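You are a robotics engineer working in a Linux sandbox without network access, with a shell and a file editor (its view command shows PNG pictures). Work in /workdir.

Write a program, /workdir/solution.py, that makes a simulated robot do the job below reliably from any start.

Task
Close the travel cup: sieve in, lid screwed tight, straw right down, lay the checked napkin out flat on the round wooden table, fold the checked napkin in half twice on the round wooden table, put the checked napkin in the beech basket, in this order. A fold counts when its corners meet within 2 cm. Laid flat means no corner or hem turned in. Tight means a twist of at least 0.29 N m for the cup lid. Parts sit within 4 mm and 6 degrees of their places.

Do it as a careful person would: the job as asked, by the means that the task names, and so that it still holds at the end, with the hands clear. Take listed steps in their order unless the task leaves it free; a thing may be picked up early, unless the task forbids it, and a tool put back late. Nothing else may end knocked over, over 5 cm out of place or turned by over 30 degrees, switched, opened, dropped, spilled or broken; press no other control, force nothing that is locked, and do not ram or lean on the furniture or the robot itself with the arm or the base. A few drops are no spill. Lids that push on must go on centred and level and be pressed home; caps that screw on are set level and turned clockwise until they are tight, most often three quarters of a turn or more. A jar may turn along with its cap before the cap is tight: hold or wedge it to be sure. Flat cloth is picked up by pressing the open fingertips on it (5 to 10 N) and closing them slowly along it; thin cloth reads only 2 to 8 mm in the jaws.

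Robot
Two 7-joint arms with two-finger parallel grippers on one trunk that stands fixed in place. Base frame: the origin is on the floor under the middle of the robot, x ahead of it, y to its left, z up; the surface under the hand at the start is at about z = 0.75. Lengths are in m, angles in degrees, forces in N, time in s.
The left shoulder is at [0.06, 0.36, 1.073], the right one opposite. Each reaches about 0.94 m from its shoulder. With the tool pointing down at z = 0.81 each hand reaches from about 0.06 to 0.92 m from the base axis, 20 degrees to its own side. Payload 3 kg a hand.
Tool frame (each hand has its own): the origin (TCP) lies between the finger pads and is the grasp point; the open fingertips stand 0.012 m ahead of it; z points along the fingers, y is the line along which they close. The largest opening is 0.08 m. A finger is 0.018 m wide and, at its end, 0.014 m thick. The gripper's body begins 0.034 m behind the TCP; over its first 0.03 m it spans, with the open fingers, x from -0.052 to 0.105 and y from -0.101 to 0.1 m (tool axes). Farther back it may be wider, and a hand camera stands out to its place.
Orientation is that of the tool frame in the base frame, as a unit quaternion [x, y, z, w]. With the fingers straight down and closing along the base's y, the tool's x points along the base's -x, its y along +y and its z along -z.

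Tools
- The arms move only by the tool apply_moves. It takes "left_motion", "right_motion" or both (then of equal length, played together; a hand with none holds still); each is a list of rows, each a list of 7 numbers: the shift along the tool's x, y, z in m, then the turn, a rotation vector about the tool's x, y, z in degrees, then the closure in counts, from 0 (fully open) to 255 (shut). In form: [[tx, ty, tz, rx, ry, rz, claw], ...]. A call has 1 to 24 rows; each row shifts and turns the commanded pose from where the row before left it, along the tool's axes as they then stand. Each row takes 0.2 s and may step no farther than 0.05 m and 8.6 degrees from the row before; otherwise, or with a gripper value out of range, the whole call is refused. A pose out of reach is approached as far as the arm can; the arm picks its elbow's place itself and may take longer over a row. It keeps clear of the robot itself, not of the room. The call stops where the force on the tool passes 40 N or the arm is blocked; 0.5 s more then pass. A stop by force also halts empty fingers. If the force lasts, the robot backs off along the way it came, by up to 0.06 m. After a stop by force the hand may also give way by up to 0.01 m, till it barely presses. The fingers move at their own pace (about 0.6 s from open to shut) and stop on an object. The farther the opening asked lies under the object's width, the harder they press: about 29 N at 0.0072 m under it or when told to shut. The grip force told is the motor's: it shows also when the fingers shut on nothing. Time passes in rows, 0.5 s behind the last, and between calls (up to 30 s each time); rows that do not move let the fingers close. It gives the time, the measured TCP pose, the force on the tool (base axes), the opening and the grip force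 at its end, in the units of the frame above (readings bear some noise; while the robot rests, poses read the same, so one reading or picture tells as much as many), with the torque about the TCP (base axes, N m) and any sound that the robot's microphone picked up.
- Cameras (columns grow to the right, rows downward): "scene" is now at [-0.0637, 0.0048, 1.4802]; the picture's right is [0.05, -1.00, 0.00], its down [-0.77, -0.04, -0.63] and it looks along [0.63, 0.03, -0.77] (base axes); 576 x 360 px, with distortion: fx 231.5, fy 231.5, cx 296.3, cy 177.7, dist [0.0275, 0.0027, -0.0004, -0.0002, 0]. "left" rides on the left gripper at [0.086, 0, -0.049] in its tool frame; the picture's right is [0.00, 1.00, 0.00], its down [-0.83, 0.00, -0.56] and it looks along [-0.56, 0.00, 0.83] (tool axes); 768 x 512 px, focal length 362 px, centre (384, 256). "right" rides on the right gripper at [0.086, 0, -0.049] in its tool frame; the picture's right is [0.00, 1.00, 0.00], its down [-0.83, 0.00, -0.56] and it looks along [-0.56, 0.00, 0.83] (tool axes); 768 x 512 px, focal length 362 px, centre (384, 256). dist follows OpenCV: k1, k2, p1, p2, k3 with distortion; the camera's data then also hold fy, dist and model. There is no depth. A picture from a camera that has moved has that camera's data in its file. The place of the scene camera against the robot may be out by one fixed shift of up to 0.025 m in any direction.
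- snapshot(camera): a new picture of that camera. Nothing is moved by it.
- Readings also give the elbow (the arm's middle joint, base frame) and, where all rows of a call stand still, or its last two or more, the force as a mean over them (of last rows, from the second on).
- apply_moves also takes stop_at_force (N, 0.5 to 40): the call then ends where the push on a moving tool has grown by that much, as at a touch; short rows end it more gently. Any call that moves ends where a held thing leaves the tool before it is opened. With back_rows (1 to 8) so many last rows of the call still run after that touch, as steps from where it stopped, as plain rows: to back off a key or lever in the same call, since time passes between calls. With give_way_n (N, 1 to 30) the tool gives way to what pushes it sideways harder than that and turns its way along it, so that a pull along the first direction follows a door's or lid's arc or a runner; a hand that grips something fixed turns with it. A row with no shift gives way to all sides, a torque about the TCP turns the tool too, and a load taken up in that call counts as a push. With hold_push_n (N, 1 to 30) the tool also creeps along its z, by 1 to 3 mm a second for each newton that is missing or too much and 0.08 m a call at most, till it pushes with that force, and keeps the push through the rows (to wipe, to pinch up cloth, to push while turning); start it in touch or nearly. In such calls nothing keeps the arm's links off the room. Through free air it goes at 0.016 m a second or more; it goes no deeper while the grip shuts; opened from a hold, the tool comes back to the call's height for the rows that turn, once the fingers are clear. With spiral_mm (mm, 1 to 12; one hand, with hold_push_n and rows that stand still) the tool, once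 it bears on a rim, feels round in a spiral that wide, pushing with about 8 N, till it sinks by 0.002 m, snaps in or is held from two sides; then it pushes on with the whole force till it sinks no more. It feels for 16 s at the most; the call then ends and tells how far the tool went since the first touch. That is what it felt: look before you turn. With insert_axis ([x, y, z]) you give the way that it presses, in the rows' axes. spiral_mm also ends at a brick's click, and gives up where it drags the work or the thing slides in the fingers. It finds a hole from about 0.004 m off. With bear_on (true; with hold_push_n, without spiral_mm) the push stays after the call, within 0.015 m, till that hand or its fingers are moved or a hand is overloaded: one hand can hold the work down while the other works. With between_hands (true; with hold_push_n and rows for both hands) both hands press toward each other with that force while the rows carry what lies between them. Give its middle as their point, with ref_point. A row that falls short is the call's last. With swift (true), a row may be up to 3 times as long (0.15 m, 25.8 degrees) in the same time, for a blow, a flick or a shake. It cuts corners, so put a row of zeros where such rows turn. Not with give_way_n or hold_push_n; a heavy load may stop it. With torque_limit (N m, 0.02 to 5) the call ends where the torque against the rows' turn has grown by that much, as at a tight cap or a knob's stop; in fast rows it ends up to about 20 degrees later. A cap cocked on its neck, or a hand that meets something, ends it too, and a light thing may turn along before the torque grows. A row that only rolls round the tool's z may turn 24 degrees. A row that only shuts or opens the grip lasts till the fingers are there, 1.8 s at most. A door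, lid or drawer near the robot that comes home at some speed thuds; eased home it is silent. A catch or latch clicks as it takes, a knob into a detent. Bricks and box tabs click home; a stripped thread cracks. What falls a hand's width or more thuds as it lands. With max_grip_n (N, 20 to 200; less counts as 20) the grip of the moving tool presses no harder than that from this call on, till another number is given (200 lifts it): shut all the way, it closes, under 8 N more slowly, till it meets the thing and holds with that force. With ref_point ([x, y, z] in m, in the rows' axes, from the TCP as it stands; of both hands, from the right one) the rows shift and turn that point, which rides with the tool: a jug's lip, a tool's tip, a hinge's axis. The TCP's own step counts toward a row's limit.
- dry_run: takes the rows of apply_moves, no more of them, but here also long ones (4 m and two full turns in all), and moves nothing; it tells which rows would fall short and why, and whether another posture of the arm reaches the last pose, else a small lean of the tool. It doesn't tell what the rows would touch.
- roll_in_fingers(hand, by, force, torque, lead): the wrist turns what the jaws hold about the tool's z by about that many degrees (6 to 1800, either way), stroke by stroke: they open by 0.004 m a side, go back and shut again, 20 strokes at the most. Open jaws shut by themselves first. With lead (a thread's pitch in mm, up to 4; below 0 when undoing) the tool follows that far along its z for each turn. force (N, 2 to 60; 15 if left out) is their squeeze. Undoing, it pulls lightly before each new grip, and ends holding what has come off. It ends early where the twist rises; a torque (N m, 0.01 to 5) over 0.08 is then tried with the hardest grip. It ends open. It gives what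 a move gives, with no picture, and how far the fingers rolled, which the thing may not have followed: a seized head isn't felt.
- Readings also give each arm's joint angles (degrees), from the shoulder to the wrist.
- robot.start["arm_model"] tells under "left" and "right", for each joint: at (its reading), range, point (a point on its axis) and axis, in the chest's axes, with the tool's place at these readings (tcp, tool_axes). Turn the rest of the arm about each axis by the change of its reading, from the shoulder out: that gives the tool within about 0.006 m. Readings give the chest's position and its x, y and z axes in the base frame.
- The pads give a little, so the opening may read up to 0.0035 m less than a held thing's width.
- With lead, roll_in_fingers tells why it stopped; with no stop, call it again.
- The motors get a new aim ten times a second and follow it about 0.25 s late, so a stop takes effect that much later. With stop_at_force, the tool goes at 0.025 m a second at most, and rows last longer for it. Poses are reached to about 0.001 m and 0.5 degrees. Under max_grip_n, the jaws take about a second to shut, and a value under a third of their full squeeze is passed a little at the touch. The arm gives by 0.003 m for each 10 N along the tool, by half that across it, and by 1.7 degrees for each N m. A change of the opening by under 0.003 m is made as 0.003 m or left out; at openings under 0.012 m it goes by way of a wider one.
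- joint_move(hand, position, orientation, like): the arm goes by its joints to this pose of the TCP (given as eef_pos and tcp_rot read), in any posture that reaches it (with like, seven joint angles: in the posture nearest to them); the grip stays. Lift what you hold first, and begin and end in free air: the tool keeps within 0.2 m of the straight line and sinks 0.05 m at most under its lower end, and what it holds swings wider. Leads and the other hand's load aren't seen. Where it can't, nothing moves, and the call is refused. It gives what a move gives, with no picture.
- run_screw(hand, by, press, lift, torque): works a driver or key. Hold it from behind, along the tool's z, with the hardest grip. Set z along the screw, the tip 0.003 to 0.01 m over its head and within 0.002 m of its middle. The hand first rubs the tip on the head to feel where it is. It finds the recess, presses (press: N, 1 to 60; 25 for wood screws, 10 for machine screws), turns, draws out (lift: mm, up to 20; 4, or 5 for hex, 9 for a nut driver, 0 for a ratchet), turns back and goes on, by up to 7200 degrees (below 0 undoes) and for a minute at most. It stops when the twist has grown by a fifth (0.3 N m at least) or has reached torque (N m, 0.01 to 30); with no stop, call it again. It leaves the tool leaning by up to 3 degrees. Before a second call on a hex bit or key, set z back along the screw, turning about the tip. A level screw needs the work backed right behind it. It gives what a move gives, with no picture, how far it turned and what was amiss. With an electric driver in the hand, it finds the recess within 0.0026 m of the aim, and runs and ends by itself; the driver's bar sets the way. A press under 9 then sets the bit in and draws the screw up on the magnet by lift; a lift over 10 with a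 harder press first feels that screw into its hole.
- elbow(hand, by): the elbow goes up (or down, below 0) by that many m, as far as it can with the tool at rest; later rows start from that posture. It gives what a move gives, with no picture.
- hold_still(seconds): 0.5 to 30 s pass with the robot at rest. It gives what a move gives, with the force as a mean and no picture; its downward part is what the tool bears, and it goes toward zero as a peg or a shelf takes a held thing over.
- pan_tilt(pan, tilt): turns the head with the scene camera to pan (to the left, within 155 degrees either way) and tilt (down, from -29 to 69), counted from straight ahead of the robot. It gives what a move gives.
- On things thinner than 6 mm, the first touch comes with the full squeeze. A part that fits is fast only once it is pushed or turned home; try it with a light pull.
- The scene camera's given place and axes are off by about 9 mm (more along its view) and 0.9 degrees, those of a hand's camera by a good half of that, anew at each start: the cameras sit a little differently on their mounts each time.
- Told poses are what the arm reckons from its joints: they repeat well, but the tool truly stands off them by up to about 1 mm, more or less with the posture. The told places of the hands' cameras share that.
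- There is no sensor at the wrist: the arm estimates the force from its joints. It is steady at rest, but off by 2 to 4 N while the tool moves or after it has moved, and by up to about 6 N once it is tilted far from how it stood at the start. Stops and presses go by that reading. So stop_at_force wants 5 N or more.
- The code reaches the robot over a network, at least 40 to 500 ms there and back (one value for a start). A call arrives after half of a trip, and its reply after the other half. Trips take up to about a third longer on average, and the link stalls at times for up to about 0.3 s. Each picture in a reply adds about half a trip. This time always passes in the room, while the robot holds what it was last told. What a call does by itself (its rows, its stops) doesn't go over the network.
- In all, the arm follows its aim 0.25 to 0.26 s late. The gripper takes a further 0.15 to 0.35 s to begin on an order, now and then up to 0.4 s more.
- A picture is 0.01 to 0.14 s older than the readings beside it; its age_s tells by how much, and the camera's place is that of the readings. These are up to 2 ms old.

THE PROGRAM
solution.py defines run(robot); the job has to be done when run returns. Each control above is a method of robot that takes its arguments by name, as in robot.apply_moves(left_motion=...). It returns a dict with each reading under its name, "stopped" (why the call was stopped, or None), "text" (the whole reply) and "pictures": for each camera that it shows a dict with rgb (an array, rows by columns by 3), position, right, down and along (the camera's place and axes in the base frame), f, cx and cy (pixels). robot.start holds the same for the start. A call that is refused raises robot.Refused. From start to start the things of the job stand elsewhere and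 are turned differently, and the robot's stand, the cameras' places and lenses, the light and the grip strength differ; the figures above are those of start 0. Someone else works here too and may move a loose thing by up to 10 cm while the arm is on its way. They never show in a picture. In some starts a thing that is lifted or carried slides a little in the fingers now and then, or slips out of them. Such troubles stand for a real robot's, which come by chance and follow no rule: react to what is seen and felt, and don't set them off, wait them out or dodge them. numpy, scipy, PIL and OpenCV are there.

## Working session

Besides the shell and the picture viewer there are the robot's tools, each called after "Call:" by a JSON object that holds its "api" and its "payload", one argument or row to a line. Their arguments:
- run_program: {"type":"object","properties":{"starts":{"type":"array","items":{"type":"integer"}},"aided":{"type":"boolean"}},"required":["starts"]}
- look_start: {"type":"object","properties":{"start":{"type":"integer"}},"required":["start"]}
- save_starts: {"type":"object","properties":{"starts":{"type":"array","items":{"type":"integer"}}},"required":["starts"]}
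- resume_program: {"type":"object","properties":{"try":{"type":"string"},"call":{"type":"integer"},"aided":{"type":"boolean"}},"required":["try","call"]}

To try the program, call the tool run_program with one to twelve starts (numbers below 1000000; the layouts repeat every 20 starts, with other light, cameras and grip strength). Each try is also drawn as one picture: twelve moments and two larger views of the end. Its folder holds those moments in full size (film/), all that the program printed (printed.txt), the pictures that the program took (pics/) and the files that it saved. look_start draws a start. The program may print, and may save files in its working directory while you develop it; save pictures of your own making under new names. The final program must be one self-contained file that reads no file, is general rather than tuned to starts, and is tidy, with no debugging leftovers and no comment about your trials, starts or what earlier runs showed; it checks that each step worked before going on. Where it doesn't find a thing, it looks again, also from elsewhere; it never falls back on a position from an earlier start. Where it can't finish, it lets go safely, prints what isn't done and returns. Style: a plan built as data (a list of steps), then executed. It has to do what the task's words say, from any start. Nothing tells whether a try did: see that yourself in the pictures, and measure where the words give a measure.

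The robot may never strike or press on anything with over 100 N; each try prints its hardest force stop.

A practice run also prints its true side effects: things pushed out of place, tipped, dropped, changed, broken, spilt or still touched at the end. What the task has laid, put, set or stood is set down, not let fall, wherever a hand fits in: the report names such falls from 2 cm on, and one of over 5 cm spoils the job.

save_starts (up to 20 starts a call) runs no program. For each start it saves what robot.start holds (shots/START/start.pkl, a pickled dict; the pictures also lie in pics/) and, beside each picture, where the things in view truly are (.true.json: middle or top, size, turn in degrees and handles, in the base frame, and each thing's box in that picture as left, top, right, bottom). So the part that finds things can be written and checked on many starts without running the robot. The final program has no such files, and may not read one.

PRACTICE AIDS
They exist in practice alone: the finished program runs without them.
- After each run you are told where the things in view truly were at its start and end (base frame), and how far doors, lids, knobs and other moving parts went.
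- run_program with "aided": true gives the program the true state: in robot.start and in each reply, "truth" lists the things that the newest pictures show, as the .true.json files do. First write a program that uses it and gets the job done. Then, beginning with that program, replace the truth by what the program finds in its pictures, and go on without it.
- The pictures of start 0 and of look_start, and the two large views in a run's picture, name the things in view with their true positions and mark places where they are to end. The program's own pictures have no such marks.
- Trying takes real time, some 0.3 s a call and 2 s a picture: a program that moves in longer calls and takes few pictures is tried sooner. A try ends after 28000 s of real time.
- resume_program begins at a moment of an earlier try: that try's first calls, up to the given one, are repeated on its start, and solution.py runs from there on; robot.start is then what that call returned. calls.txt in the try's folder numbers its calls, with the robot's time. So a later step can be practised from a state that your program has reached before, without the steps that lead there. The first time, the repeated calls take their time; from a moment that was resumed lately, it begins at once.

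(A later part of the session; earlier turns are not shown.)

```bash
cd /workdir; cat src/d_napkin.py src/y_plan.py src/z_practice.py
```

```text
# ---------------------------------------------------------------- the napkin

NAPKIN = 0.33
CHECK = NAPKIN / 10
STRIPE = 0.0112

Corner = namedtuple("Corner", "tip inward white_hems doubt")
# A place on the outline, the way out there, and how far the top layer ends short of it.
Hem = namedtuple("Hem", "place outward short")


def band(inside, white_hem):
    """Whether the checks are green this far inside a hem of that kind."""
    return inside % CHECK > STRIPE if white_hem else inside % CHECK < CHECK - STRIPE


class Napkin:
    """The napkin as one view shows it: its outline at height z, counter-clockwise in 1 mm steps."""

    def __init__(self, view, near, others=(), z=TABLE + 0.001, colour=pale):
        self.view, self.z, self.others = view, z, list(others)
        ground = grid(at(near, z), 0.35, 0.001)
        pixels = view.pixels(ground)
        free = view.shows(pixels, self.others).astype(np.uint8)
        checks = cv2.morphologyEx(free & (view.read(green, pixels) > 0.035), cv2.MORPH_OPEN, np.ones((3, 3)))
        if checks.sum() < 1500:
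            raise Failed("the napkin is not in view")
        away, tone = cv2.distanceTransform(1 - checks, cv2.DIST_L2, 5), view.read(colour, pixels)
        wood = np.median(tone[(free > 0) & (away > 18) & (away < 40)])
        cloth = ndimage.binary_fill_holes((free > 0) & (away < 17) & (tone > wood + 0.035))
        labels, count = ndimage.label(cv2.morphologyEx(cloth.astype(np.uint8), cv2.MORPH_OPEN, np.ones((2, 2))))
        worth = checks / (0.02 + length((ground - near)[..., :2])) ** 2
        cloth = labels == 1 + np.argmax(ndimage.sum(worth, labels, range(1, count + 1)))
        rim = max(cv2.findContours(cloth.astype(np.uint8), cv2.RETR_EXTERNAL, cv2.CHAIN_APPROX_NONE)[0], key=len)
        rim = ndimage.gaussian_filter1d(ground[rim[:, 0, 1], rim[:, 0, 0]], 1.0, axis=0, mode="wrap")
        run = np.r_[0, np.cumsum(length(np.diff(rim, axis=0)))]
        self.outline = np.stack([np.interp(np.arange(0, run[-1], 0.001), run, column) for column in rim.T], 1)
        self.normals = np.cross(normed(np.roll(self.outline, -6, 0) - np.roll(self.outline, 6, 0)), UP)
        self.area, self.middle = cloth.sum() * 1e-6, ground[cloth].mean(0)
        self.whole = view.shows(view.pixels(self.middle + 1.03 * (self.outline - self.middle))).all()
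        self.green_level = 0.45 * np.median(view.read(green, pixels)[cloth & (checks > 0)])
        labels, count = ndimage.label(ndimage.binary_erosion(cloth & self.is_green(ground), iterations=2))
        sizes = np.bincount(labels.ravel())[1:]
        self.checks = int(np.sum((sizes > 130) & (sizes < 650)))

    def is_green(self, points):
        return self.view.read(green, self.view.pixels(points)) > self.green_level

    def corners(self):
        """The napkin's own corners that lie open: square, sharp, and with the checks running along their hems."""
        outline, found = self.outline, []
        ahead, behind = np.roll(outline, -15, 0) - outline, np.roll(outline, 15, 0) - outline
        angles = (heading(behind.T) - heading(ahead.T)) % 360
        for i in np.nonzero((angles == ndimage.minimum_filter1d(angles, 31, mode="wrap")) & (angles < 130))[0]:
            hems = [outline[(i + way * np.arange(4, 26)) % len(outline)] for way in (1, -1)]
            ways = [np.linalg.svd(hem - hem.mean(0))[2][0] for hem in hems]
            ways = [way * np.sign(way @ (hem.mean(0) - outline[i])) for way, hem in zip(ways, hems)]
            back = np.linalg.lstsq(np.stack([ways[0], -ways[1]], 1), hems[1].mean(0) - hems[0].mean(0), rcond=None)[0]
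            tip = hems[0].mean(0) + back[0] * ways[0]
            s, t = np.meshgrid(*[np.arange(0.003, 0.029, 0.001)] * 2)
            seen = self.is_green(tip + s[..., None] * ways[0] + t[..., None] * ways[1])
            wrong, white = min((np.mean(seen != (band(s, a) & band(t, b))), a + b) for a in (0, 1) for b in (0, 1))
            doubt = wrong + abs(ways[0] @ ways[1] - 0.08) / 2 + 30 * length(outline - tip).min()
            found.append(Corner(tip, heading(ways[0] + ways[1]), white, doubt))
        return sorted(found, key=lambda corner: corner.doubt)

    def has_white_hem(self, outward):
        """Whether the hem that faces this way is the white one, rather than the hem opposite."""
        shares = [self.is_green(self.outline[self.normals @ way > 0.9] - 0.005 * way).mean() for way in (outward, -outward)]
        return shares[0] < shares[1]

    def seam(self, point, along, across, from_white, checks=2, middle=0.0):
        """How far along from a point, near `middle`, the pattern starts anew as at a white hem or as at a green one.

        The stripes are read over so many checks' length round the point, on a band that runs across from it.
        """
        s, t = np.meshgrid(np.arange(-0.5, 0.5, 0.01) * checks * CHECK, np.arange(0.003, 0.029, 0.001))
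        pixels = self.view.pixels(point + s[..., None] * along + t[..., None] * across)
        tone = np.ma.masked_array(self.view.read(green, pixels), ~self.view.shows(pixels, self.others))
        pallor = (tone.mean(1, keepdims=True) - tone).filled(0)
        stripe = np.angle(np.sum(pallor * np.exp(2j * np.pi * s / CHECK))) / (2 * np.pi) * CHECK
        return wrap(stripe + (-0.5 if from_white else 0.5) * STRIPE, middle, CHECK)

    def top_corner(self, tip, inward, white_hems):
        """The corner of the top layer near a corner of the outline, and how well the checks there bear it out.

        `inward` holds the azimuths that lead in from the layer's two hems, `white_hems` the kinds of these.
        """
        s, t = np.meshgrid(np.arange(-0.004, 0.125, 0.001), np.arange(-0.008, 0.09, 0.001), indexing="ij")
        u, v = s[:70, :70] - s.min(), t[:70, :70] - t.min()
        fade = np.exp(-np.hypot(u, v) / 0.04)
        checks = np.float32(((band(u, white_hems[0]) & band(v, white_hems[1])) - 0.5) * fade / fade.sum())
        best = (-np.inf, None, 0.0)
        for skews in itertools.product((-6, 0, 6), repeat=2):
            points = tip + s[..., None] * unit(inward[0] + skews[0]) + t[..., None] * unit(inward[1] + skews[1])
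            agree = 0.5 + 2 * cv2.matchTemplate(np.float32(self.is_green(points) - 0.5), checks, cv2.TM_CCORR)
            worth = agree - 3.5 * s[:len(agree), :1]
            cell = np.unravel_index(worth.argmax(), worth.shape)
            best = max(best, (worth[cell], points[cell], agree[cell]), key=lambda found: found[0])
        return best[1:]

    def hems(self, tip, inward, white_hems):
        """How the layers meet at the two hems next to a corner of the outline."""
        top, support = self.top_corner(tip, inward, white_hems)
        if support < 0.7:
            raise Failed("the top layer's corner is not to be seen")
        ways = [unit(azimuth) for azimuth in inward]
        places = [self.edge(top + 0.02 * way + 0.016 * other, -way) for way, other in (ways, ways[::-1])]
        return [Hem(place, -way, (top - place) @ way) for place, way in zip(places, ways)]

    def edge(self, point, outward, band=0.008):
        """The outline's farthest place from `point` in a direction."""
        offsets = self.outline - point
        near = (np.abs(offsets @ np.cross(UP, outward)) < band) & (offsets @ outward > 0)
        if not near.any():
            raise Failed("the napkin does not lie where it should")
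        return at(point + np.percentile(offsets[near] @ outward, 75) * outward, self.z)

    def tip(self, near, outward, within=0.04):
        """The outline's outermost point near a place, or None where it cannot be seen."""
        points = self.outline[length((self.outline - near)[:, :2]) < within]
        if not len(points):
            return None
        tip = points[(points @ outward).argmax()]
        clear = self.view.shows(self.view.pixels(tip + circles((0.004, 0.0), count=8))).all()
        return tip if clear and length((tip - near)[:2]) < within - 0.003 else None

    def quad(self, azimuth):
        """Where the four sides meet: far left, far right, near right and near left, looking along the azimuth."""
        box = cv2.minAreaRect((self.outline[:, :2] * 1000).astype(np.float32))
        forward, lines = wrap(box[2], azimuth, 90), []
        for side in range(4):
            outward, along = unit(forward + 90 - 90 * side), unit(forward - 90 * side)
            out, run = self.outline @ outward, self.outline @ along
            keep = (self.normals @ outward > 0.85) & (out > out.max() - 0.04)
            if keep.sum() < 40:
                raise Failed("the napkin has no straight sides")
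            slope, offset = np.polyfit(run[keep], out[keep], 1)
            lines.append(np.r_[(outward - slope * along)[:2], offset])
        pairs = np.array([[lines[side], lines[(side + 1) % 4]] for side in range(4)])
        return np.array([at(np.linalg.solve(pair[:, :2], pair[:, 2]), self.z) for pair in pairs])



# ---------------------------------------------------------------- the plan

# A step that `spoils` may undo the one before it when it fails; the plan then goes back as far as is needed.
Step = namedtuple("Step", "name do check let_go tries spoils", defaults=(False,))


def make_plan(scene, cup, napkin):
    return [
        Step("find the things", scene.survey, scene.is_known, lambda: None, 3),
        Step("put the sieve in", partial(cup.seat, "sieve"), partial(cup.is_seated, "sieve"), cup.let_go, 6),
        Step("set the lid on", partial(cup.seat, "lid"), partial(cup.is_seated, "lid"), cup.let_go, 6),
        Step("screw the lid tight", cup.screw_lid, cup.is_lid_tight, cup.let_go, 5),
        Step("put the straw right down", cup.insert_straw, cup.is_straw_down, cup.let_go, 6),
        Step("lay the napkin out flat", napkin.flatten, napkin.is_flat, napkin.let_go, 6),
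        Step("fold the napkin once", napkin.fold_once, napkin.is_folded_once, napkin.let_go, 3, True),
        Step("fold the napkin twice", napkin.fold_twice, napkin.is_folded_twice, napkin.let_go, 3, True),
        Step("put the napkin in the basket", napkin.stow, napkin.is_stowed, napkin.let_go, 3),
    ]


def execute(plan, troubles):
    """Work through the plan; returns the names of the steps that are not done."""
    def still_holds(step):
        with suppress(*troubles):
            return step.check()

    failures, index = Counter(), 0
    while index < len(plan):
        step = plan[index]
        try:
            step.do()
            if not step.check():
                raise Failed("it does not look right")
            index += 1
        except troubles as trouble:
            print(f"Could not {step.name}: {trouble}")
            with suppress(*troubles):
                step.let_go()
            failures[step.name] += 1
            if failures[step.name] == step.tries:
                break
            while plan[index].spoils and not still_holds(plan[index - 1]):
                index -= 1
    return [step.name for step in plan[index:]]


def run(robot):
    arms = Arms(robot)
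    scene = Scene(arms)
    undone = execute(make_plan(scene, CupWork(arms, scene), NapkinWork(arms, scene)), (Failed, robot.Refused))
    print("Not done: " + "; ".join(undone) if undone else "The job is done.")

# ================= practice only =================
import json, pickle, sys, traceback, builtins, time, os
IDS={0.5548: 0, 0.4359: 1, 0.5278: 2, 0.5493: 3, 0.6294: 4, 0.6533: 5, 0.5137: 6, 0.5022: 7, 0.591: 8, 0.509: 9, 0.5123: 10, 0.4705: 11, 0.6115: 12, 0.5555: 13, 0.5399: 14, 0.5135: 15, 0.5473: 16, 0.5563: 17, 0.5921: 18, 0.606: 19}
SHIFT={**dict.fromkeys((0,2,3,6,8,14,16),(0,0)),1:(.05,.1),7:(.05,.1),4:(0,.05),11:(0,.05),5:(.05,-.05),**dict.fromkeys((9,12,13,17,18,19),(.05,.05)),10:(-.1,.1),15:(.1,0)}
def log(*a):
    with open('log.txt','a') as f: builtins.print(*a,file=f)
def say(*a): log('SAY',*a)
def mm(v): return str(np.round(np.array(v,float)*1000).astype(int).tolist()).replace(' ','')
def spread(T): return int(round(1000*max(np.linalg.norm(a-c) for a in T for c in T)))
class Spy:
    def __init__(s,robot,sid,calls=0):
        s.r=robot; s.start=robot.start; s.Refused=robot.Refused; s.n=calls; s.O=np.r_[SHIFT[sid],0]; s.things={}; s.last=robot.start; s.T=None; s.cup=True
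    def where(s):
        return '<'.join([f.name for f in traceback.extract_stack()[::-1] if f.name not in('where','call','snapshot','feel','follow','press','move','go','each','view','view_from','<dictcomp>','carry','do','check','execute','<listcomp>','<lambda>','run','practise','<module>')][:3])
    def snapshot(s,camera):
        r=s.r.snapshot(camera=camera); s.n+=1; w=s.where()
        for x in r.get('truth',[]): s.things[x['name'].split()[-1]]=x
        x=next((x for x in r.get('truth',[]) if x['name']=='checked napkin'),None)
        if x: s.T=np.array(x['own_corners'])-s.O
        cupwork=[f"{k}{mm(np.array(y['centre'])-s.O)}"+(f"t{y['tilt']}" if y['tilt'] else '') for y in r.get('truth',[]) if (k:=y['name'].split()[-1]) in('cup','sieve','lid','straw')] if s.cup else []
        log(f'#{s.n} PIC {camera} {w}',*(cupwork if s.cup else (mm(s.T),x['lies_open'],x['top_z']) if x else ()))
        with open('snaps.jsonl','a') as f: f.write(json.dumps(dict(cam=camera,tag=w,call=s.n,truth=r.get('truth',[]),t=s.last['time'],pos=list(map(float,r['pictures'][camera]['position'])),**{k:s.last[k] for k in s.last if k.endswith(('eef_pos','tcp_rot','width'))}),default=lambda a:np.array(a).tolist())+'\n')
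        return r
    def __getattr__(s,name):
        def call(**k):
            L=s.last=getattr(s.r,name)(**k); s.n+=1
            out=[f"{h[0]}{mm(L[h+'_eef_pos']-s.O)} F{np.round(L[h+'_force']).astype(int).tolist()} T{L[h+'_ft_torque'][2]} w{L[h+'_width']} g{L[h+'_grasp_force']:.0f} q{np.round(L[h+'_joint angles']).astype(int).tolist()}".replace(', ',',') for h in HANDS if h+'_motion' in k or k.get('hand')==h]
            extra=[l[:200] for l in L['text'].split('\n') if not l.startswith(('left_','right_','left joints','right joints','time','chest','head','truth','stop'))]
            log(f"#{s.n} t{L['time']:.0f} {s.where()}",*out,(L['stopped'] or '').split('; the commanded')[0][:160],*extra)
            return L
        return call
def report(spy,name):
    T=spy.T; x=spy.things.get('napkin')
    if T is None: return
    if 'flat' in name: say('FLAT',x['lies_open'],mm(T.mean(0)[:2]))
    if 'once' in name or 'first' in name: say('F1',mm([(T[3]-T[0])[:2],(T[2]-T[1])[:2]]))
    if 'twice' in name or 'second' in name or 'basket' in name: say('IN' if 'basket' in name else 'F2',spread(T),mm(T-T[3])[1:-9],x['top_z'],mm(T[3][:2]))
def practise(robot,tweak=None,resume=None,lenient=True,skip=()):
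    """tweak(plan,spy,arms,scene,cup,napkin,sid) -> plan; resume: state file"""
    global print
    st=pickle.load(open(resume,'rb')) if resume else None
    sid=st['sid'] if st else IDS.get(robot.start['left_eef_pos'][0],0)
    spy=Spy(robot,sid,st['n'] if st else 0); arms=Arms(spy); scene=Scene(arms); napkin=NapkinWork(arms,scene); cup=CupWork(arms,scene); print=say
    if st:
        arms.aim=st['aim']; scene.__dict__.update(st['scene']); napkin.__dict__.update(st['napkin']); cup.__dict__.update(st['cup'])
    plan=[s for s in make_plan(scene,cup,napkin) if not any(k in s.name for k in skip)]
    if tweak: plan=tweak(plan,spy,arms,scene,cup,napkin,sid)
    keep=lambda o:{k:v for k,v in o.__dict__.items() if k not in('arms','scene','seen') and not k.isupper() and not callable(v)}
    def wrapped(step):
        cloth='napkin' in step.name; key=next((k for k in('sieve','tight','lid','straw','flat','once','twice','first','second','even','basket') if k in step.name),step.name.split()[0])
        def do():
            pickle.dump(dict(sid=sid,n=spy.n,aim=arms.aim,scene=keep(scene),napkin=keep(napkin),cup=keep(cup)),open(f"state_{key}_{spy.n}.pkl",'wb')); log('STEP',step.name,spy.n); spy.cup=not cloth
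            try: step.do()
            except Failed: log(traceback.format_exc(-4)); raise
        def check():
            ok=step.check(); report(spy,step.name)
            if key in('once','twice','basket'): q=napkin.seen.quad(napkin.fold_azimuth); log('SIDES',mm(length(q-np.roll(q,-1,0))),napkin.seen.checks)
            if key=='tight': say('twist',round(cup.twist,2))
            if not ok and cloth and lenient: say('CHECK SAYS NO')
            return ok or (cloth and lenient)
        return step._replace(do=do,check=check,tries=(1 if cloth else 3) if lenient else step.tries)
    hems=Napkin.hems
    def spied(self,*a):
        h=hems(self,*a); log('HEMS',mm([x.short for x in h]),round(float(self.top_corner(*a)[1]),2)); return h
    Napkin.hems=spied
    say(sid)
    for part in ([[s for s in plan if ('napkin' in s.name)==c] for c in(False,True)] if lenient else [plan]):
        try: say('undone',len(execute([wrapped(s) for s in part],(Failed,robot.Refused))),'t',round(spy.last['time'])); cup.park_left()
        except Exception as e: log(traceback.format_exc()); say('CRASH',repr(e)[:100])
```

```bash
cd /workdir; cat src/e_arms.py src/f_scene.py
```

```text
# ---------------------------------------------------------------- the arms
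#
# A waypoint is a dict. "to" and "z" give the grasp point and "by" shifts it; "azimuth" is the direction in which
# the hand's camera stands out and "turn" changes it; "lean" is the level vector, in degrees, toward which the
# fingers lean from straight down; "jaws" is the opening; "rows" is the least number of rows to take.

SHOULDER = {"left": np.array([0.06, 0.36, 1.073]), "right": np.array([0.06, -0.36, 1.073])}
MID_AZIMUTH = {"left": 100.0, "right": 240.0}
CAMERA_PLACE, CAMERA_TILT = np.array([0.086, 0.0, -0.049]), 34.2
OPEN, LEVEL = 0.08, np.zeros(3)
LEANS = sorted(range(-35, 66), key=abs)
PARK = {"left": dict(to=(0.42, 0.30, 1.08), azimuth=110, lean=LEVEL, jaws=OPEN),
        "right": dict(to=(0.50, -0.55, 1.08), azimuth=200, lean=LEVEL, jaws=OPEN)}
# Joint angles of the right arm: its elbow up as usual, out of the left arm's way, and inward for work at the table's edge.
ELBOW_UP, ELBOW_OUT = [0, 0, 0, 135, 0, 55, -90], [-85, 40, 55, 145, -80, 40, -41]
ELBOW_IN = [5, 20, -50, 148, 90, 65, -72]


def tool_axes(azimuth, lean):
    upright = np.stack([unit(azimuth), unit(azimuth - 90), -UP], 1)
    return cv2.Rodrigues(np.radians([lean[1], -lean[0], 0.0]))[0] @ upright


def hand_boxes(jaws):
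    """The hand as boxes in the tool's axes, each with its least and greatest x, y and z; the last four are fingers."""
    y = jaws / 2
    return np.array([[-.031, .031, -.102, .102, -.11, -.034], [-.053, 0, -.019, .019, -.085, -.043],
                     [.068, .106, -.016, .016, -.075, -.034], [0, .08, -.008, .008, -.10, -.05],
                     [-.046, .046, -.02, .02, -.3, -.1], [-.036, .036, -.036, .036, -.3, -.1],
                     [-.02, .02, -.046, .046, -.3, -.1],
                     [-.01, .01, y, y + .015, -.01, .012], [-.012, .012, y, y + .026, -.034, -.008],
                     [-.01, .01, -y - .015, -y, -.01, .012], [-.012, .012, -y - .026, -y, -.034, -.008]])


def clearance(points, pose):
    """How near the hand at a full waypoint comes to any of the points, up to 3 cm; below zero inside it."""
    local = (points - pose["to"]) @ tool_axes(pose["azimuth"], pose["lean"])
    local = local[((local > (-0.085, -0.135, -0.33)) & (local < (0.14, 0.135, 0.045))).all(1), None]
    boxes = hand_boxes(pose.get("jaws", OPEN))
    return box_distance(np.maximum(boxes[:, 0::2] - local, local - boxes[:, 1::2])).min(initial=0.03)


def spare_reach(hand, pose):
    """How far the wrist at a full waypoint stays from the far and the near end of the arm's reach."""
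    fingers = tool_axes(pose["azimuth"], pose["lean"])[:, 2]
    wrist = pose["to"] - 0.207 * fingers - SHOULDER[hand]
    along = wrist @ fingers
    stretch = np.hypot(along, np.sqrt(max(wrist @ wrist - along ** 2, 0)) - 0.088)
    return min(0.719 - stretch, stretch - 0.215)


def reaching(hand, place, azimuth, toward=None, spare=0.008, lean=LEVEL):
    """The waypoint at a place with the least further lean, along `toward`, that leaves the arm reach to spare."""
    toward = normed(at(place - SHOULDER[hand])) if toward is None else toward
    best = (-np.inf, None)
    for angle in LEANS:
        pose = dict(to=place, azimuth=azimuth, lean=lean + angle * toward)
        best = max(best, (spare_reach(hand, pose), pose), key=lambda pair: pair[0])
        if best[0] >= spare:
            break
    return best[1]


def within_reach(hand, pose):
    """The waypoint, shifted level toward or away from the shoulder if the arm would not get there."""
    outward = normed(at(pose["to"] - SHOULDER[hand]))
    poses = [dict(pose, to=pose["to"] + 0.01 * shift * outward) for shift in sorted(range(-30, 20), key=abs)]
    return next((shifted for shifted in poses if spare_reach(hand, shifted) > 0.02), pose)


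def looking_at(target, distance, azimuth, lean=0.0, above=12.0):
    """The waypoint from which the hand's camera sees the target that many degrees above its picture's middle."""
    angle = np.radians(CAMERA_TILT - above)
    sight = CAMERA_PLACE + distance * np.array([-np.sin(angle), 0, np.cos(angle)])
    lean = lean * unit(azimuth)
    return dict(to=target - tool_axes(azimuth, lean) @ sight, azimuth=azimuth, lean=lean)


class Arms:
    """Leads the hands through waypoints and keeps track of what they were last told."""

    def __init__(self, robot):
        self.robot, self.state = robot, robot.start
        self.aim = {hand: self.measured(hand) for hand in HANDS}

    def place(self, hand):
        return np.array(self.state[hand + "_eef_pos"])

    def axes(self, hand):
        return Rotation.from_quat(self.state[hand + "_tcp_rot"]).as_matrix()

    def width(self, hand):
        return self.state[hand + "_width"]

    def measured(self, hand):
        """The hand's state as a vector: place, azimuth, lean and opening."""
        camera, _, fingers = self.axes(hand).T
        lean = normed(fingers[:2]) * np.degrees(np.arctan2(length(fingers[:2]), -fingers[2]))
        azimuth = heading(Rotation.from_rotvec([-lean[1], lean[0], 0], degrees=True).apply(camera))
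        return np.r_[self.place(hand), wrap(azimuth, MID_AZIMUTH[hand]), lean, self.width(hand)]

    def bodies(self, hand):
        """The corners of the hand's boxes, where they now are."""
        corners = [list(itertools.product(*box.reshape(3, 2))) for box in hand_boxes(self.width(hand))]
        return self.place(hand) + np.array(corners) @ self.axes(hand).T

    @staticmethod
    def waypoint(aim):
        return dict(to=aim[:3], azimuth=aim[3], lean=at(aim[4:6]), jaws=aim[6])

    @staticmethod
    def advanced(hand, before, way):
        """The aim at a waypoint; the hand leans further where the arm would not get there otherwise."""
        aim = before.copy()
        to = way.get("to", ())
        aim[:len(to)] = to
        aim[2] = way.get("z", aim[2])
        aim[:3] += way.get("by", 0)
        aim[3] = wrap(way.get("azimuth", aim[3]), MID_AZIMUTH[hand]) + way.get("turn", 0)
        aim[4:6] = way.get("lean", aim[4:6])[:2]
        aim[6] = way.get("jaws", aim[6])
        if length((aim - before)[:3]) > 0.005:
            aim[4:6] = reaching(hand, aim[:3], aim[3], spare=0.001, lean=at(aim[4:6]))["lean"][:2]
        return aim

    def paths(self, ways, step=0.04, turn=8):
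        """The aims, row by row, that take the hands through their waypoints together."""
        paths = {hand: [self.aim[hand]] for hand in ways}
        for stage in itertools.zip_longest(*ways.values(), fillvalue={}):
            goals = [self.advanced(hand, paths[hand][-1], way) for hand, way in zip(ways, stage)]
            changes = np.array([goal - paths[hand][-1] for hand, goal in zip(ways, goals)])
            rows = max(max(way.get("rows", 1) for way in stage), length(changes[:, :3]).max() / step,
                       (np.abs(changes[:, 3]) + length(changes[:, 4:6])).max() / turn)
            for hand, goal in zip(ways, goals):
                paths[hand] += list(np.linspace(paths[hand][-1], goal, int(np.ceil(rows - 1e-6)) + 1)[1:])
        return paths

    @staticmethod
    def row(before, after):
        axes = tool_axes(before[3], before[4:6])
        turn = Rotation.from_matrix(axes.T @ tool_axes(after[3], after[4:6])).as_rotvec(degrees=True)
        return np.r_[axes.T @ (after - before)[:3], turn].tolist() + [round(255 * (1 - np.clip(after[6] / OPEN, 0, 1)))]

    def aim_after(self, hand, path, push):
        """What the hand is told once a call along this path has ended."""
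        now, stop, aim = self.measured(hand), self.state["stopped"], path[-1].copy()
        if stop:
            row = re.search(r"row (\d+)", stop)
            last = min(int(row.group(1)), len(path) - 1) if row else len(path) - 1
            aim, step = path[last].copy(), path[last] - path[last - 1]
            if "row's line" in stop and step[:3].any():
                aim[:6] += step[:6] * ((now - aim)[:3] @ step[:3]) / (step[:3] @ step[:3])
            else:
                aim[:6] = now[:6]
        elif push:
            fingers = tool_axes(aim[3], aim[4:6])[:, 2]
            aim[:3] += fingers * ((now - aim)[:3] @ fingers + 0.0003 * push)
        elif length(self.state[hand + "_force"]) < 8:
            for part, tolerance in ((slice(0, 3), 0.0016), (slice(3, 6), 1.0)):
                if np.abs(now - aim)[part].max() > tolerance:
                    aim[part] = now[part]
        return aim

    def feel(self, ways, step=0.04, turn=8, **options):
        """Move the hands, each through its list of waypoints; returns why they were stopped, or None."""
        return self.follow(self.paths(ways, step, turn), **options)

    def follow(self, paths, **options):
        for first in range(0, max(map(len, paths.values())) - 1, 24):
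            parts = {hand: path[first:first + 25] for hand, path in paths.items()}
            motions = {hand + "_motion": list(map(self.row, part, part[1:])) for hand, part in parts.items()}
            self.state = self.robot.apply_moves(**motions, **options)
            for hand, part in parts.items():
                self.aim[hand] = self.aim_after(hand, part, options.get("hold_push_n"))
            if self.state["stopped"]:
                return self.state["stopped"]
        return None

    def remainder(self, paths, pressing):
        """What is left of the paths after a stop; hands that are pressing go on at the height they have come to."""
        weights = np.array([1, 1, not pressing, 0.002, 0.002, 0.002, 1])
        done = min(length((np.array(path[:-1]) - self.aim[hand]) * weights).argmin() for hand, path in paths.items())
        rises = {hand: (self.aim[hand] - path[done]) * (weights == 0) for hand, path in paths.items()}
        return {hand: [self.aim[hand]] + [aim + rises[hand] for aim in path[done + 1:]] for hand, path in paths.items()}

    def press(self, ways, push, step=0.04, turn=8):
        """As `feel`, bearing down with that force all the way, and going on from wherever a jolt ends the move."""
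        paths = self.paths(ways, step, turn)
        for _ in range(5):
            if not self.follow(paths, hold_push_n=push):
                return
            paths = self.remainder(paths, True)
        raise Failed("the fingers keep catching on the cloth")

    def move(self, ways, step=0.04, turn=8, **options):
        """As `feel`, for moves that have to arrive. Cloth that settles between narrow jaws does not end them."""
        paths, narrow = self.paths(ways, step, turn), max(map(self.width, ways)) < 0.03
        stop = self.follow(paths, **options)
        if stop and narrow and "left the tool" in stop:
            stop = self.follow(self.remainder(paths, False), **options)
        if stop:
            raise Failed("a move was stopped: " + stop.split(";")[0])
        for hand, path in paths.items():
            if length(self.place(hand) - path[-1][:3]) > 0.012:
                raise Failed(f"the {hand} hand fell short of its place")

    def swing(self, hand, like, waypoint=None):
        """Bring an arm into the posture nearest to these joint angles, with its hand at a waypoint or where it is."""
        aim = self.aim[hand] = self.advanced(hand, self.aim[hand], waypoint or {})
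        orientation = Rotation.from_matrix(tool_axes(aim[3], aim[4:6])).as_quat()
        try:
            self.state = self.robot.joint_move(hand=hand, position=aim[:3].tolist(), orientation=orientation.tolist(),
                                               like=like)
        finally:
            aim[:6] = self.measured(hand)[:6]

    def go(self, hand, *way, **options):
        self.move({hand: way}, **options)

    def each(self, hands, *way, **options):
        """Move several hands through the same waypoints."""
        self.move({hand: way for hand in hands}, **options)


# ---------------------------------------------------------------- the scene

class Scene:
    """What the robot knows of the things on the table, and how it gets about between them and looks at them."""

    def __init__(self, arms):
        self.arms = arms
        self.mounts = {hand: np.zeros(6) for hand in HANDS}
        self.poses = {}
        self.in_cup = ["cup"]
        self.napkin_place = None

    def place(self, name):
        return self.poses[name][:3].copy()

    def view(self, hand):
        picture = self.arms.robot.snapshot(camera=hand)["pictures"][hand]
        return View(picture, self.mounts[hand], self.arms.bodies(hand)[-4:])

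    def view_from(self, hand, waypoint):
        self.travel(hand, within_reach(hand, waypoint), dict(rows=2))
        return self.view(hand)

    def bodies(self):
        """The rigid things as convex bodies."""
        solids = {"cup": circles((0.031, 0.02), (0.028, -CUP_HEIGHT), count=18),
                  "sieve": circles((0.027, 0.0), (0.027, -SIEVE_HEIGHT), count=18),
                  "lid": circles((0.008, LID_HEIGHT - LID_SKIRT), (0.031, 0.0), (0.031, -LID_SKIRT), count=18),
                  "straw": circles((0.004, 0.0), (0.004, -STRAW_LENGTH), count=4),
                  "block": circles((0.018, 0.0), (0.018, -0.04), count=8),
                  "tray": SHAPES["tray"].points * [1.01, 1.01, 1],
                  "basket": SHAPES["basket"].points * [1.015, 1.015, 1]}
        return {name: placed(solid, self.poses[name]) for name, solid in solids.items() if name in self.poses}

    def obstacles(self, *but):
        """Points spread over the rigid things, leaving out those named."""
        points = [np.array([[0.0, 0.0, -1.0]])]
        for name, body in self.bodies().items():
            if name in TURNS and name not in but:
                rim = body[body[:, 2] > body[:, 2].max() - 0.001]
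                points.append(hull(rim, rim[:, :2], 80)[0])
            elif name not in but:
                ring = len(body) // (3 if name == "lid" else 2)
                levels = int(np.ptp(body[:, 2]) / 0.012) + 2
                top, bottom = body[-2 * ring:-ring], body[-ring:]
                points += [body, *np.linspace(top, bottom, levels), *np.linspace(top, top.mean(0), 3)]
        return np.vstack(points)

    def outside(self, name, points):
        """How far the points lie outside the rim of the tray or the basket, seen from above; below zero inside it."""
        pose, half = self.poses[name], SHAPES[name].points[:, :2].max(0)
        beyond = np.abs((points - pose[:3]) @ np.stack([unit(pose[5]), unit(pose[5] + 90)], 1)) - half + 0.01
        return box_distance(beyond) - 0.01

    def free(self, points, overhang=0.0):
        """How far the points of the table's top lie from the tray, the basket and the table's edge."""
        edge = TABLE_RADIUS - 0.012 + overhang - length((points - self.place("table"))[..., :2])
        return np.min([edge, self.outside("tray", points), self.outside("basket", points)], 0)

    def travel(self, hand, waypoint, *then, **options):
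        """Take an empty hand to a waypoint: up as far as the things in the way ask, across, and down."""
        arms = self.arms
        other = arms.bodies(HANDS[hand == "left"]).reshape(-1, 3)
        points, start = np.vstack([self.obstacles(), other]), arms.aim[hand]
        goal = arms.waypoint(arms.advanced(hand, start, waypoint))
        for height in (0.84, 0.90, 0.98, 1.05):
            way = [dict(z=max(start[2], height)), dict(goal, z=max(goal["to"][2], height))]
            across = [aim for aim in arms.paths({hand: way}, 0.02, 5)[hand] if aim[2] > min(way[0]["z"], way[1]["z"]) - 1e-6]
            if min(clearance(points, arms.waypoint(aim)) for aim in across) > 0.02:
                break
        arms.go(hand, *way, goal, *then, **options)

    def first_glance(self):
        """Rough places of the cup and the napkin from the head's camera."""
        for attempt, pan in enumerate((None, 0, -30, 30)):
            if attempt:
                self.arms.move({hand: [dict(PARK[hand], to=(0.4, 0.5 * SIDE[hand], 1.15))] for hand in HANDS})
                self.arms.state = self.arms.robot.pan_tilt(pan=pan, tilt=50)
            view = View(self.arms.robot.snapshot(camera="scene")["pictures"]["scene"])
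            cup, napkin = blob(view, teal, 0.06, TABLE + 0.06), blob(view, green, 0.05, TABLE + 0.015)
            if cup is not None and napkin is not None:
                return cup, napkin
        raise Failed("the cup or the napkin is not to be seen")

    def calibrated_views(self, hand, sights):
        """Look from all these places and learn from the pictures how the hand's camera sits."""
        self.mounts[hand] = np.zeros(6)
        views = [self.view_from(hand, dict(sight, jaws=OPEN)) for sight in sights]
        pads = self.arms.place(hand) + PAD_PLACES @ self.arms.axes(hand).T
        self.mounts[hand], features = calibrate(views[::-1], pads)
        if features < 100:
            raise Failed(f"the {hand} camera finds too little to go by")
        return [View(view.picture, self.mounts[hand], view.fingers) for view in views]

    def survey(self):
        cup, napkin = self.first_glance()
        cup, napkin, between = at(cup, TABLE + 0.05), at(napkin, TABLE), at(0.7 * cup + 0.3 * napkin, TABLE + 0.04)
        self.napkin_place, self.poses = napkin, {}
        self.travel("left", PARK["left"])
        views = self.calibrated_views("right", [
            looking_at(between, 0.32, 120), looking_at(cup, 0.31, 190, -15), looking_at(between, 0.36, 200, 20),
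            looking_at(cup + 0.1 * UP, 0.30, 215), looking_at(cup, 0.32, 270), looking_at(between, 0.33, 345, -10),
            looking_at(napkin, 0.36, 300), looking_at(napkin + (0.05, -0.08, 0), 0.42, 180, 24)])
        self.travel("right", PARK["right"])
        self.calibrated_views("left", [
            looking_at(cup, 0.33, 170, 0), looking_at(cup, 0.31, 125, -25), looking_at(cup, 0.32, 90, -10),
            looking_at(cup, 0.38, 55, -15), looking_at(cup + (0, 0.06, 0), 0.33, 10, -5)])
        self.travel("left", PARK["left"])
        for name in STANDING:
            found = find(views, name, *((napkin, 0.5) if name in ("basket", "table") else (cup, 0.2)))
            if found.support.max() >= 0.55:
                self.note(name, found.pose)

    def is_known(self):
        return all(name in self.poses for name in STANDING)

    def note(self, name, pose):
        """Record where a thing is, and with it whatever it holds or is held by."""
        self.poses[name] = pose
        if name in self.in_cup:
            for part in self.in_cup:
                self.poses[part][:2] = pose[:2]
        elif name == "straw":
            self.poses["block"] = np.r_[at(pose, TRAY_FLOOR + 0.04), 0, 0, 0]

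    def refind(self, views, name, reach=0.12, needed=0.55):
        """Bring a thing's pose up to date; returns whether the views show it."""
        found = find(views, name, self.place(name), reach, self.place(name)[2])
        if found.support.min() >= needed:
            self.note(name, found.pose)
        return found.support.min() >= needed

    def watch(self, view, name):
        """Look for a thing anew if the view shows its place and it no longer stands there."""
        pose, shape = self.poses[name], SHAPES[name]
        if view.shows(view.pixels(placed(shape.points, pose))).mean() > 0.6:
            if fit([view], shape, pose, [0.001, 0.001, 0, 0, 0, 0.3], (3, 2)).support[0] < 0.4:
                self.refind([view], name, needed=0.8)
```

```bash
cd /workdir; cat tmp/x41.py tmp/x40.py tmp/base.py tools/says.sh tools/L.sh tools/build.sh; cat runs/041_start110/log.txt | grep -n "STEP\|SAY" | head -30; ls runs/041_start110
```

```text
SKIP=()
def run(robot): practise(robot,None,skip=SKIP)

VAR=[(.046,12),(.06,12),(.052,18),(.06,7),(.07,20),(.052,10)]
CUP={0:'',1:'',15:'',4:'sieve',8:'lid',5:'lid'}
def tweak(plan,spy,arms,scene,cup,n,sid):
    K=dict(i=0); N=5 if sid in CUP else 11; n.PINCH_TRIES=N+3
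    if sid not in CUP: virtual(scene); plan=[s for s in plan if not any(k in s.name for k in('sieve','lid','straw'))]
    else:
        room=cup.room
        def rm(name,g):
            if name==CUP[sid] and not cup.cup_shift.any() and sys._getframe(1).f_code.co_name=='pick': return -1
            return room(name,g)
        cup.room=rm
    spots,even,gath=n.midline_spots,n.is_pinched_evenly,n.gathered
    def sp(napkin):
        if sys._getframe(1).f_code.co_name=='pinch_midline':
            n.PINCH_SPAN,n.PINCH_PUSH=VAR[(K['i']+sid)%6] if K['i']<N else VAR[(1,5)[sid%2]]; K['i']+=1; K['T']=spy.T.copy(); K['g']=[]; log('TRY',K['i'],n.PINCH_SPAN,n.PINCH_PUSH,spy.things['napkin']['lies_open'])
        return spots(napkin)
    def ga(h):
        g=gath(h); K['g'].append(g); return g
    def ev():
        try: ok=even()
        except Failed as e: log('EVEN',e); ok=False
        d=(spy.T-K['T'])[:,0]; log('PINCH',n.PINCH_SPAN,n.PINCH_PUSH,mm([[-d[0],d[3]],[-d[1],d[2]]]),mm(K['g']),mm([10*arms.width(h) for h in HANDS]),ok)
        return ok and K['i']>N
    n.midline_spots,n.is_pinched_evenly,n.gathered=sp,ev,ga
    return plan
def virtual(scene):
    ob=scene.obstacles
    def obstacles(*but):
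        keep=dict(scene.poses); real=ob(*but)
        if 'cup' not in keep: return real
        for nm,z in(('sieve',.889),('lid',.893),('straw',.948)): scene.poses[nm]=np.r_[at(scene.place('cup'),z),0,0,0]
        both=np.vstack([ob(*but),real[real[:,2]>.9]]); scene.poses.update(keep); return both
    scene.obstacles=obstacles; scene.watch=lambda *a:None
SKIP=()
def run(robot): practise(robot,tweak,skip=SKIP)
exec(open('/workdir/tmp/chk1.py').read().split("def o"+"ne")[0])
mm=lambda v:str(np.round(np.array(v,float)*1000,1).tolist()).replace(' ','')
#!/bin/bash
for d in /workdir/runs/$1_start*; do echo "== ${d##*start}: $(grep -h '^SAY\|^HEMS\|^SIDES' $d/log.txt | sed 's/^SAY //; s/^SIDES /S/; s/^HEMS \(\[[^]]*\]\).*/h\1/' | tail -n +2 | tr '\n' ' ' | cut -c1-${2:-900})"; done
#!/bin/bash
# L.sh RUN start from to [width] [q]
grep -v '^  ' /workdir/runs/$1_start$2/log.txt | sed 's/<_run_code.*main//; s/<_run_code[<_a-z]*//' | awk -v a=$3 -v b=$4 '/^#/{n=substr($1,2)+0} n>=a&&n<=b' | if [ -n "$6" ]; then cat; else sed 's/ q\[[-0-9,]*\]//g'; fi | cut -c1-${5:-200}
#!/bin/bash
# build.sh [experiment file] : solution.py from src parts (+ practice wrapper and experiment)
cd /workdir
if [ -n "$1" ]; then cat src/[a-y]_*.py src/z_practice.py $1 > solution.py; else cat src/[a-y]_*.py > solution.py; fi
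python3 -m py_compile solution.py && wc -l solution.py
1:SAY 0
2:STEP find the things 0
33:STEP put the sieve in 30
49:STEP set the lid on 45
65:STEP screw the lid tight 60
114:SAY twist 0.55
115:STEP put the straw right down 108
136:SAY undone 0 t 274
137:STEP lay the napkin out flat 128
181:SAY FLAT 0.98 [460,-268]
182:STEP fold the napkin once 171
214:SAY F1 [[-8,-11],[-7,-7]]
216:STEP fold the napkin twice 198
239:SAY Could not fold the napkin twice: the fingers keep catching on the cloth
241:SAY undone 2 t 479
calls.txt
film
film.png
log.txt
pics
printed.txt
snaps.jsonl
solution.py
state_find_0.pkl
state_flat_128.pkl
state_lid_45.pkl
state_once_171.pkl
state_sieve_30.pkl
state_straw_108.pkl
state_tight_60.pkl
state_twice_198.pkl
```

```bash
cd /workdir; tools/L.sh 041 110 196 230 260 q
```

```text
#196 PIC right look<strip_hems<even_out [[445,-99,751],[451,-433,751],[444,-440,751],[437,-110,751]] 0.51 0.768
HEMS [1,1] 0.96
HEMS [1,8] 0.93
#197 t447 travel<look<strip_hems r[425,-270,1020] F[0,0,1] T-0.13 w0.0799 g0 q[-13,-13,23,137,9,79,6] 
#198 PIC right look<strip_hems<is_folded_once [[445,-99,751],[451,-433,751],[444,-440,751],[437,-110,751]] 0.51 0.768
HEMS [1,1] 0.96
HEMS [2,9] 0.94
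SAY F1 [[-8,-11],[-7,-7]]
SIDES [170,342,169,337] 50
STEP fold the napkin twice 198
#199 t459 travel<land<slide r[374,-270,861] F[0,1,-1] T-0.07 w0.0799 g0 q[10,-9,6,168,4,24,-148] 
#200 t461 travel<land<slide r[368,-270,835] F[-1,0,-1] T0.04 w0.0799 g0 q[12,-4,4,170,1,14,-166] 
#201 t463 land<slide<glide r[367,-270,766] F[-1,1,1] T0.17 w0.0799 g0 q[15,14,-1,167,-7,-1,-160] 
#202 t465 land<slide<glide r[368,-270,765] F[0,2,1] T-0.04 w0.0799 g0 q[15,15,-1,167,-7,-1,-160] stopped in row 4 (right hand): the force on the tool passed its limit at 40 N (the readings are from after the stop)
#203 t466 land<slide<glide r[368,-270,764] F[-2,1,5] T0.14 w0.0799 g0 q[15,15,-1,167,-7,-2,-160] stopped in row 4 (right hand): the force on the tool passed its limit at 40 N (the readings are from after the stop)
#204 t468 land<slide<glide r[368,-270,765] F[0,1,0] T0.02 w0.0799 g0 q[15,15,-1,167,-7,-1,-160] stopped in row 4 (right hand): the force on the tool passed its limit at 40 N (the readings are from after the stop)
#205 t470 land<slide<glide r[368,-270,764] F[-1,0,6] T-0.03 w0.0799 g0 q[15,15,-1,167,-8,-2,-159] stopped in row 3 (right hand): the force on the tool passed its limit at 40 N (the readings are from after the stop)
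#206 t472 land<slide<glide r[368,-270,764] F[0,0,2] T0.07 w0.0799 g0 q[15,15,-1,167,-8,-2,-159] stopped in row 3 (right hand): the force on the tool passed its limit at 40 N (the readings are from after the stop)
Traceback (most recent call last):
<run_path>.Failed: the fingers keep catching on the cloth

SAY Could not fold the napkin twice: the fingers keep catching on the cloth
#207 t479 let_go l[300,144,999] F[0,0,-4] T0.18 w0.05 g0 q[43,-36,-1,164,-1,51,-48] r[368,-270,879] F[0,1,-2] T-0.09 w0.05 g0 q[9,-16,9,170,6,25,-169] 
SAY undone 2 t 479
```

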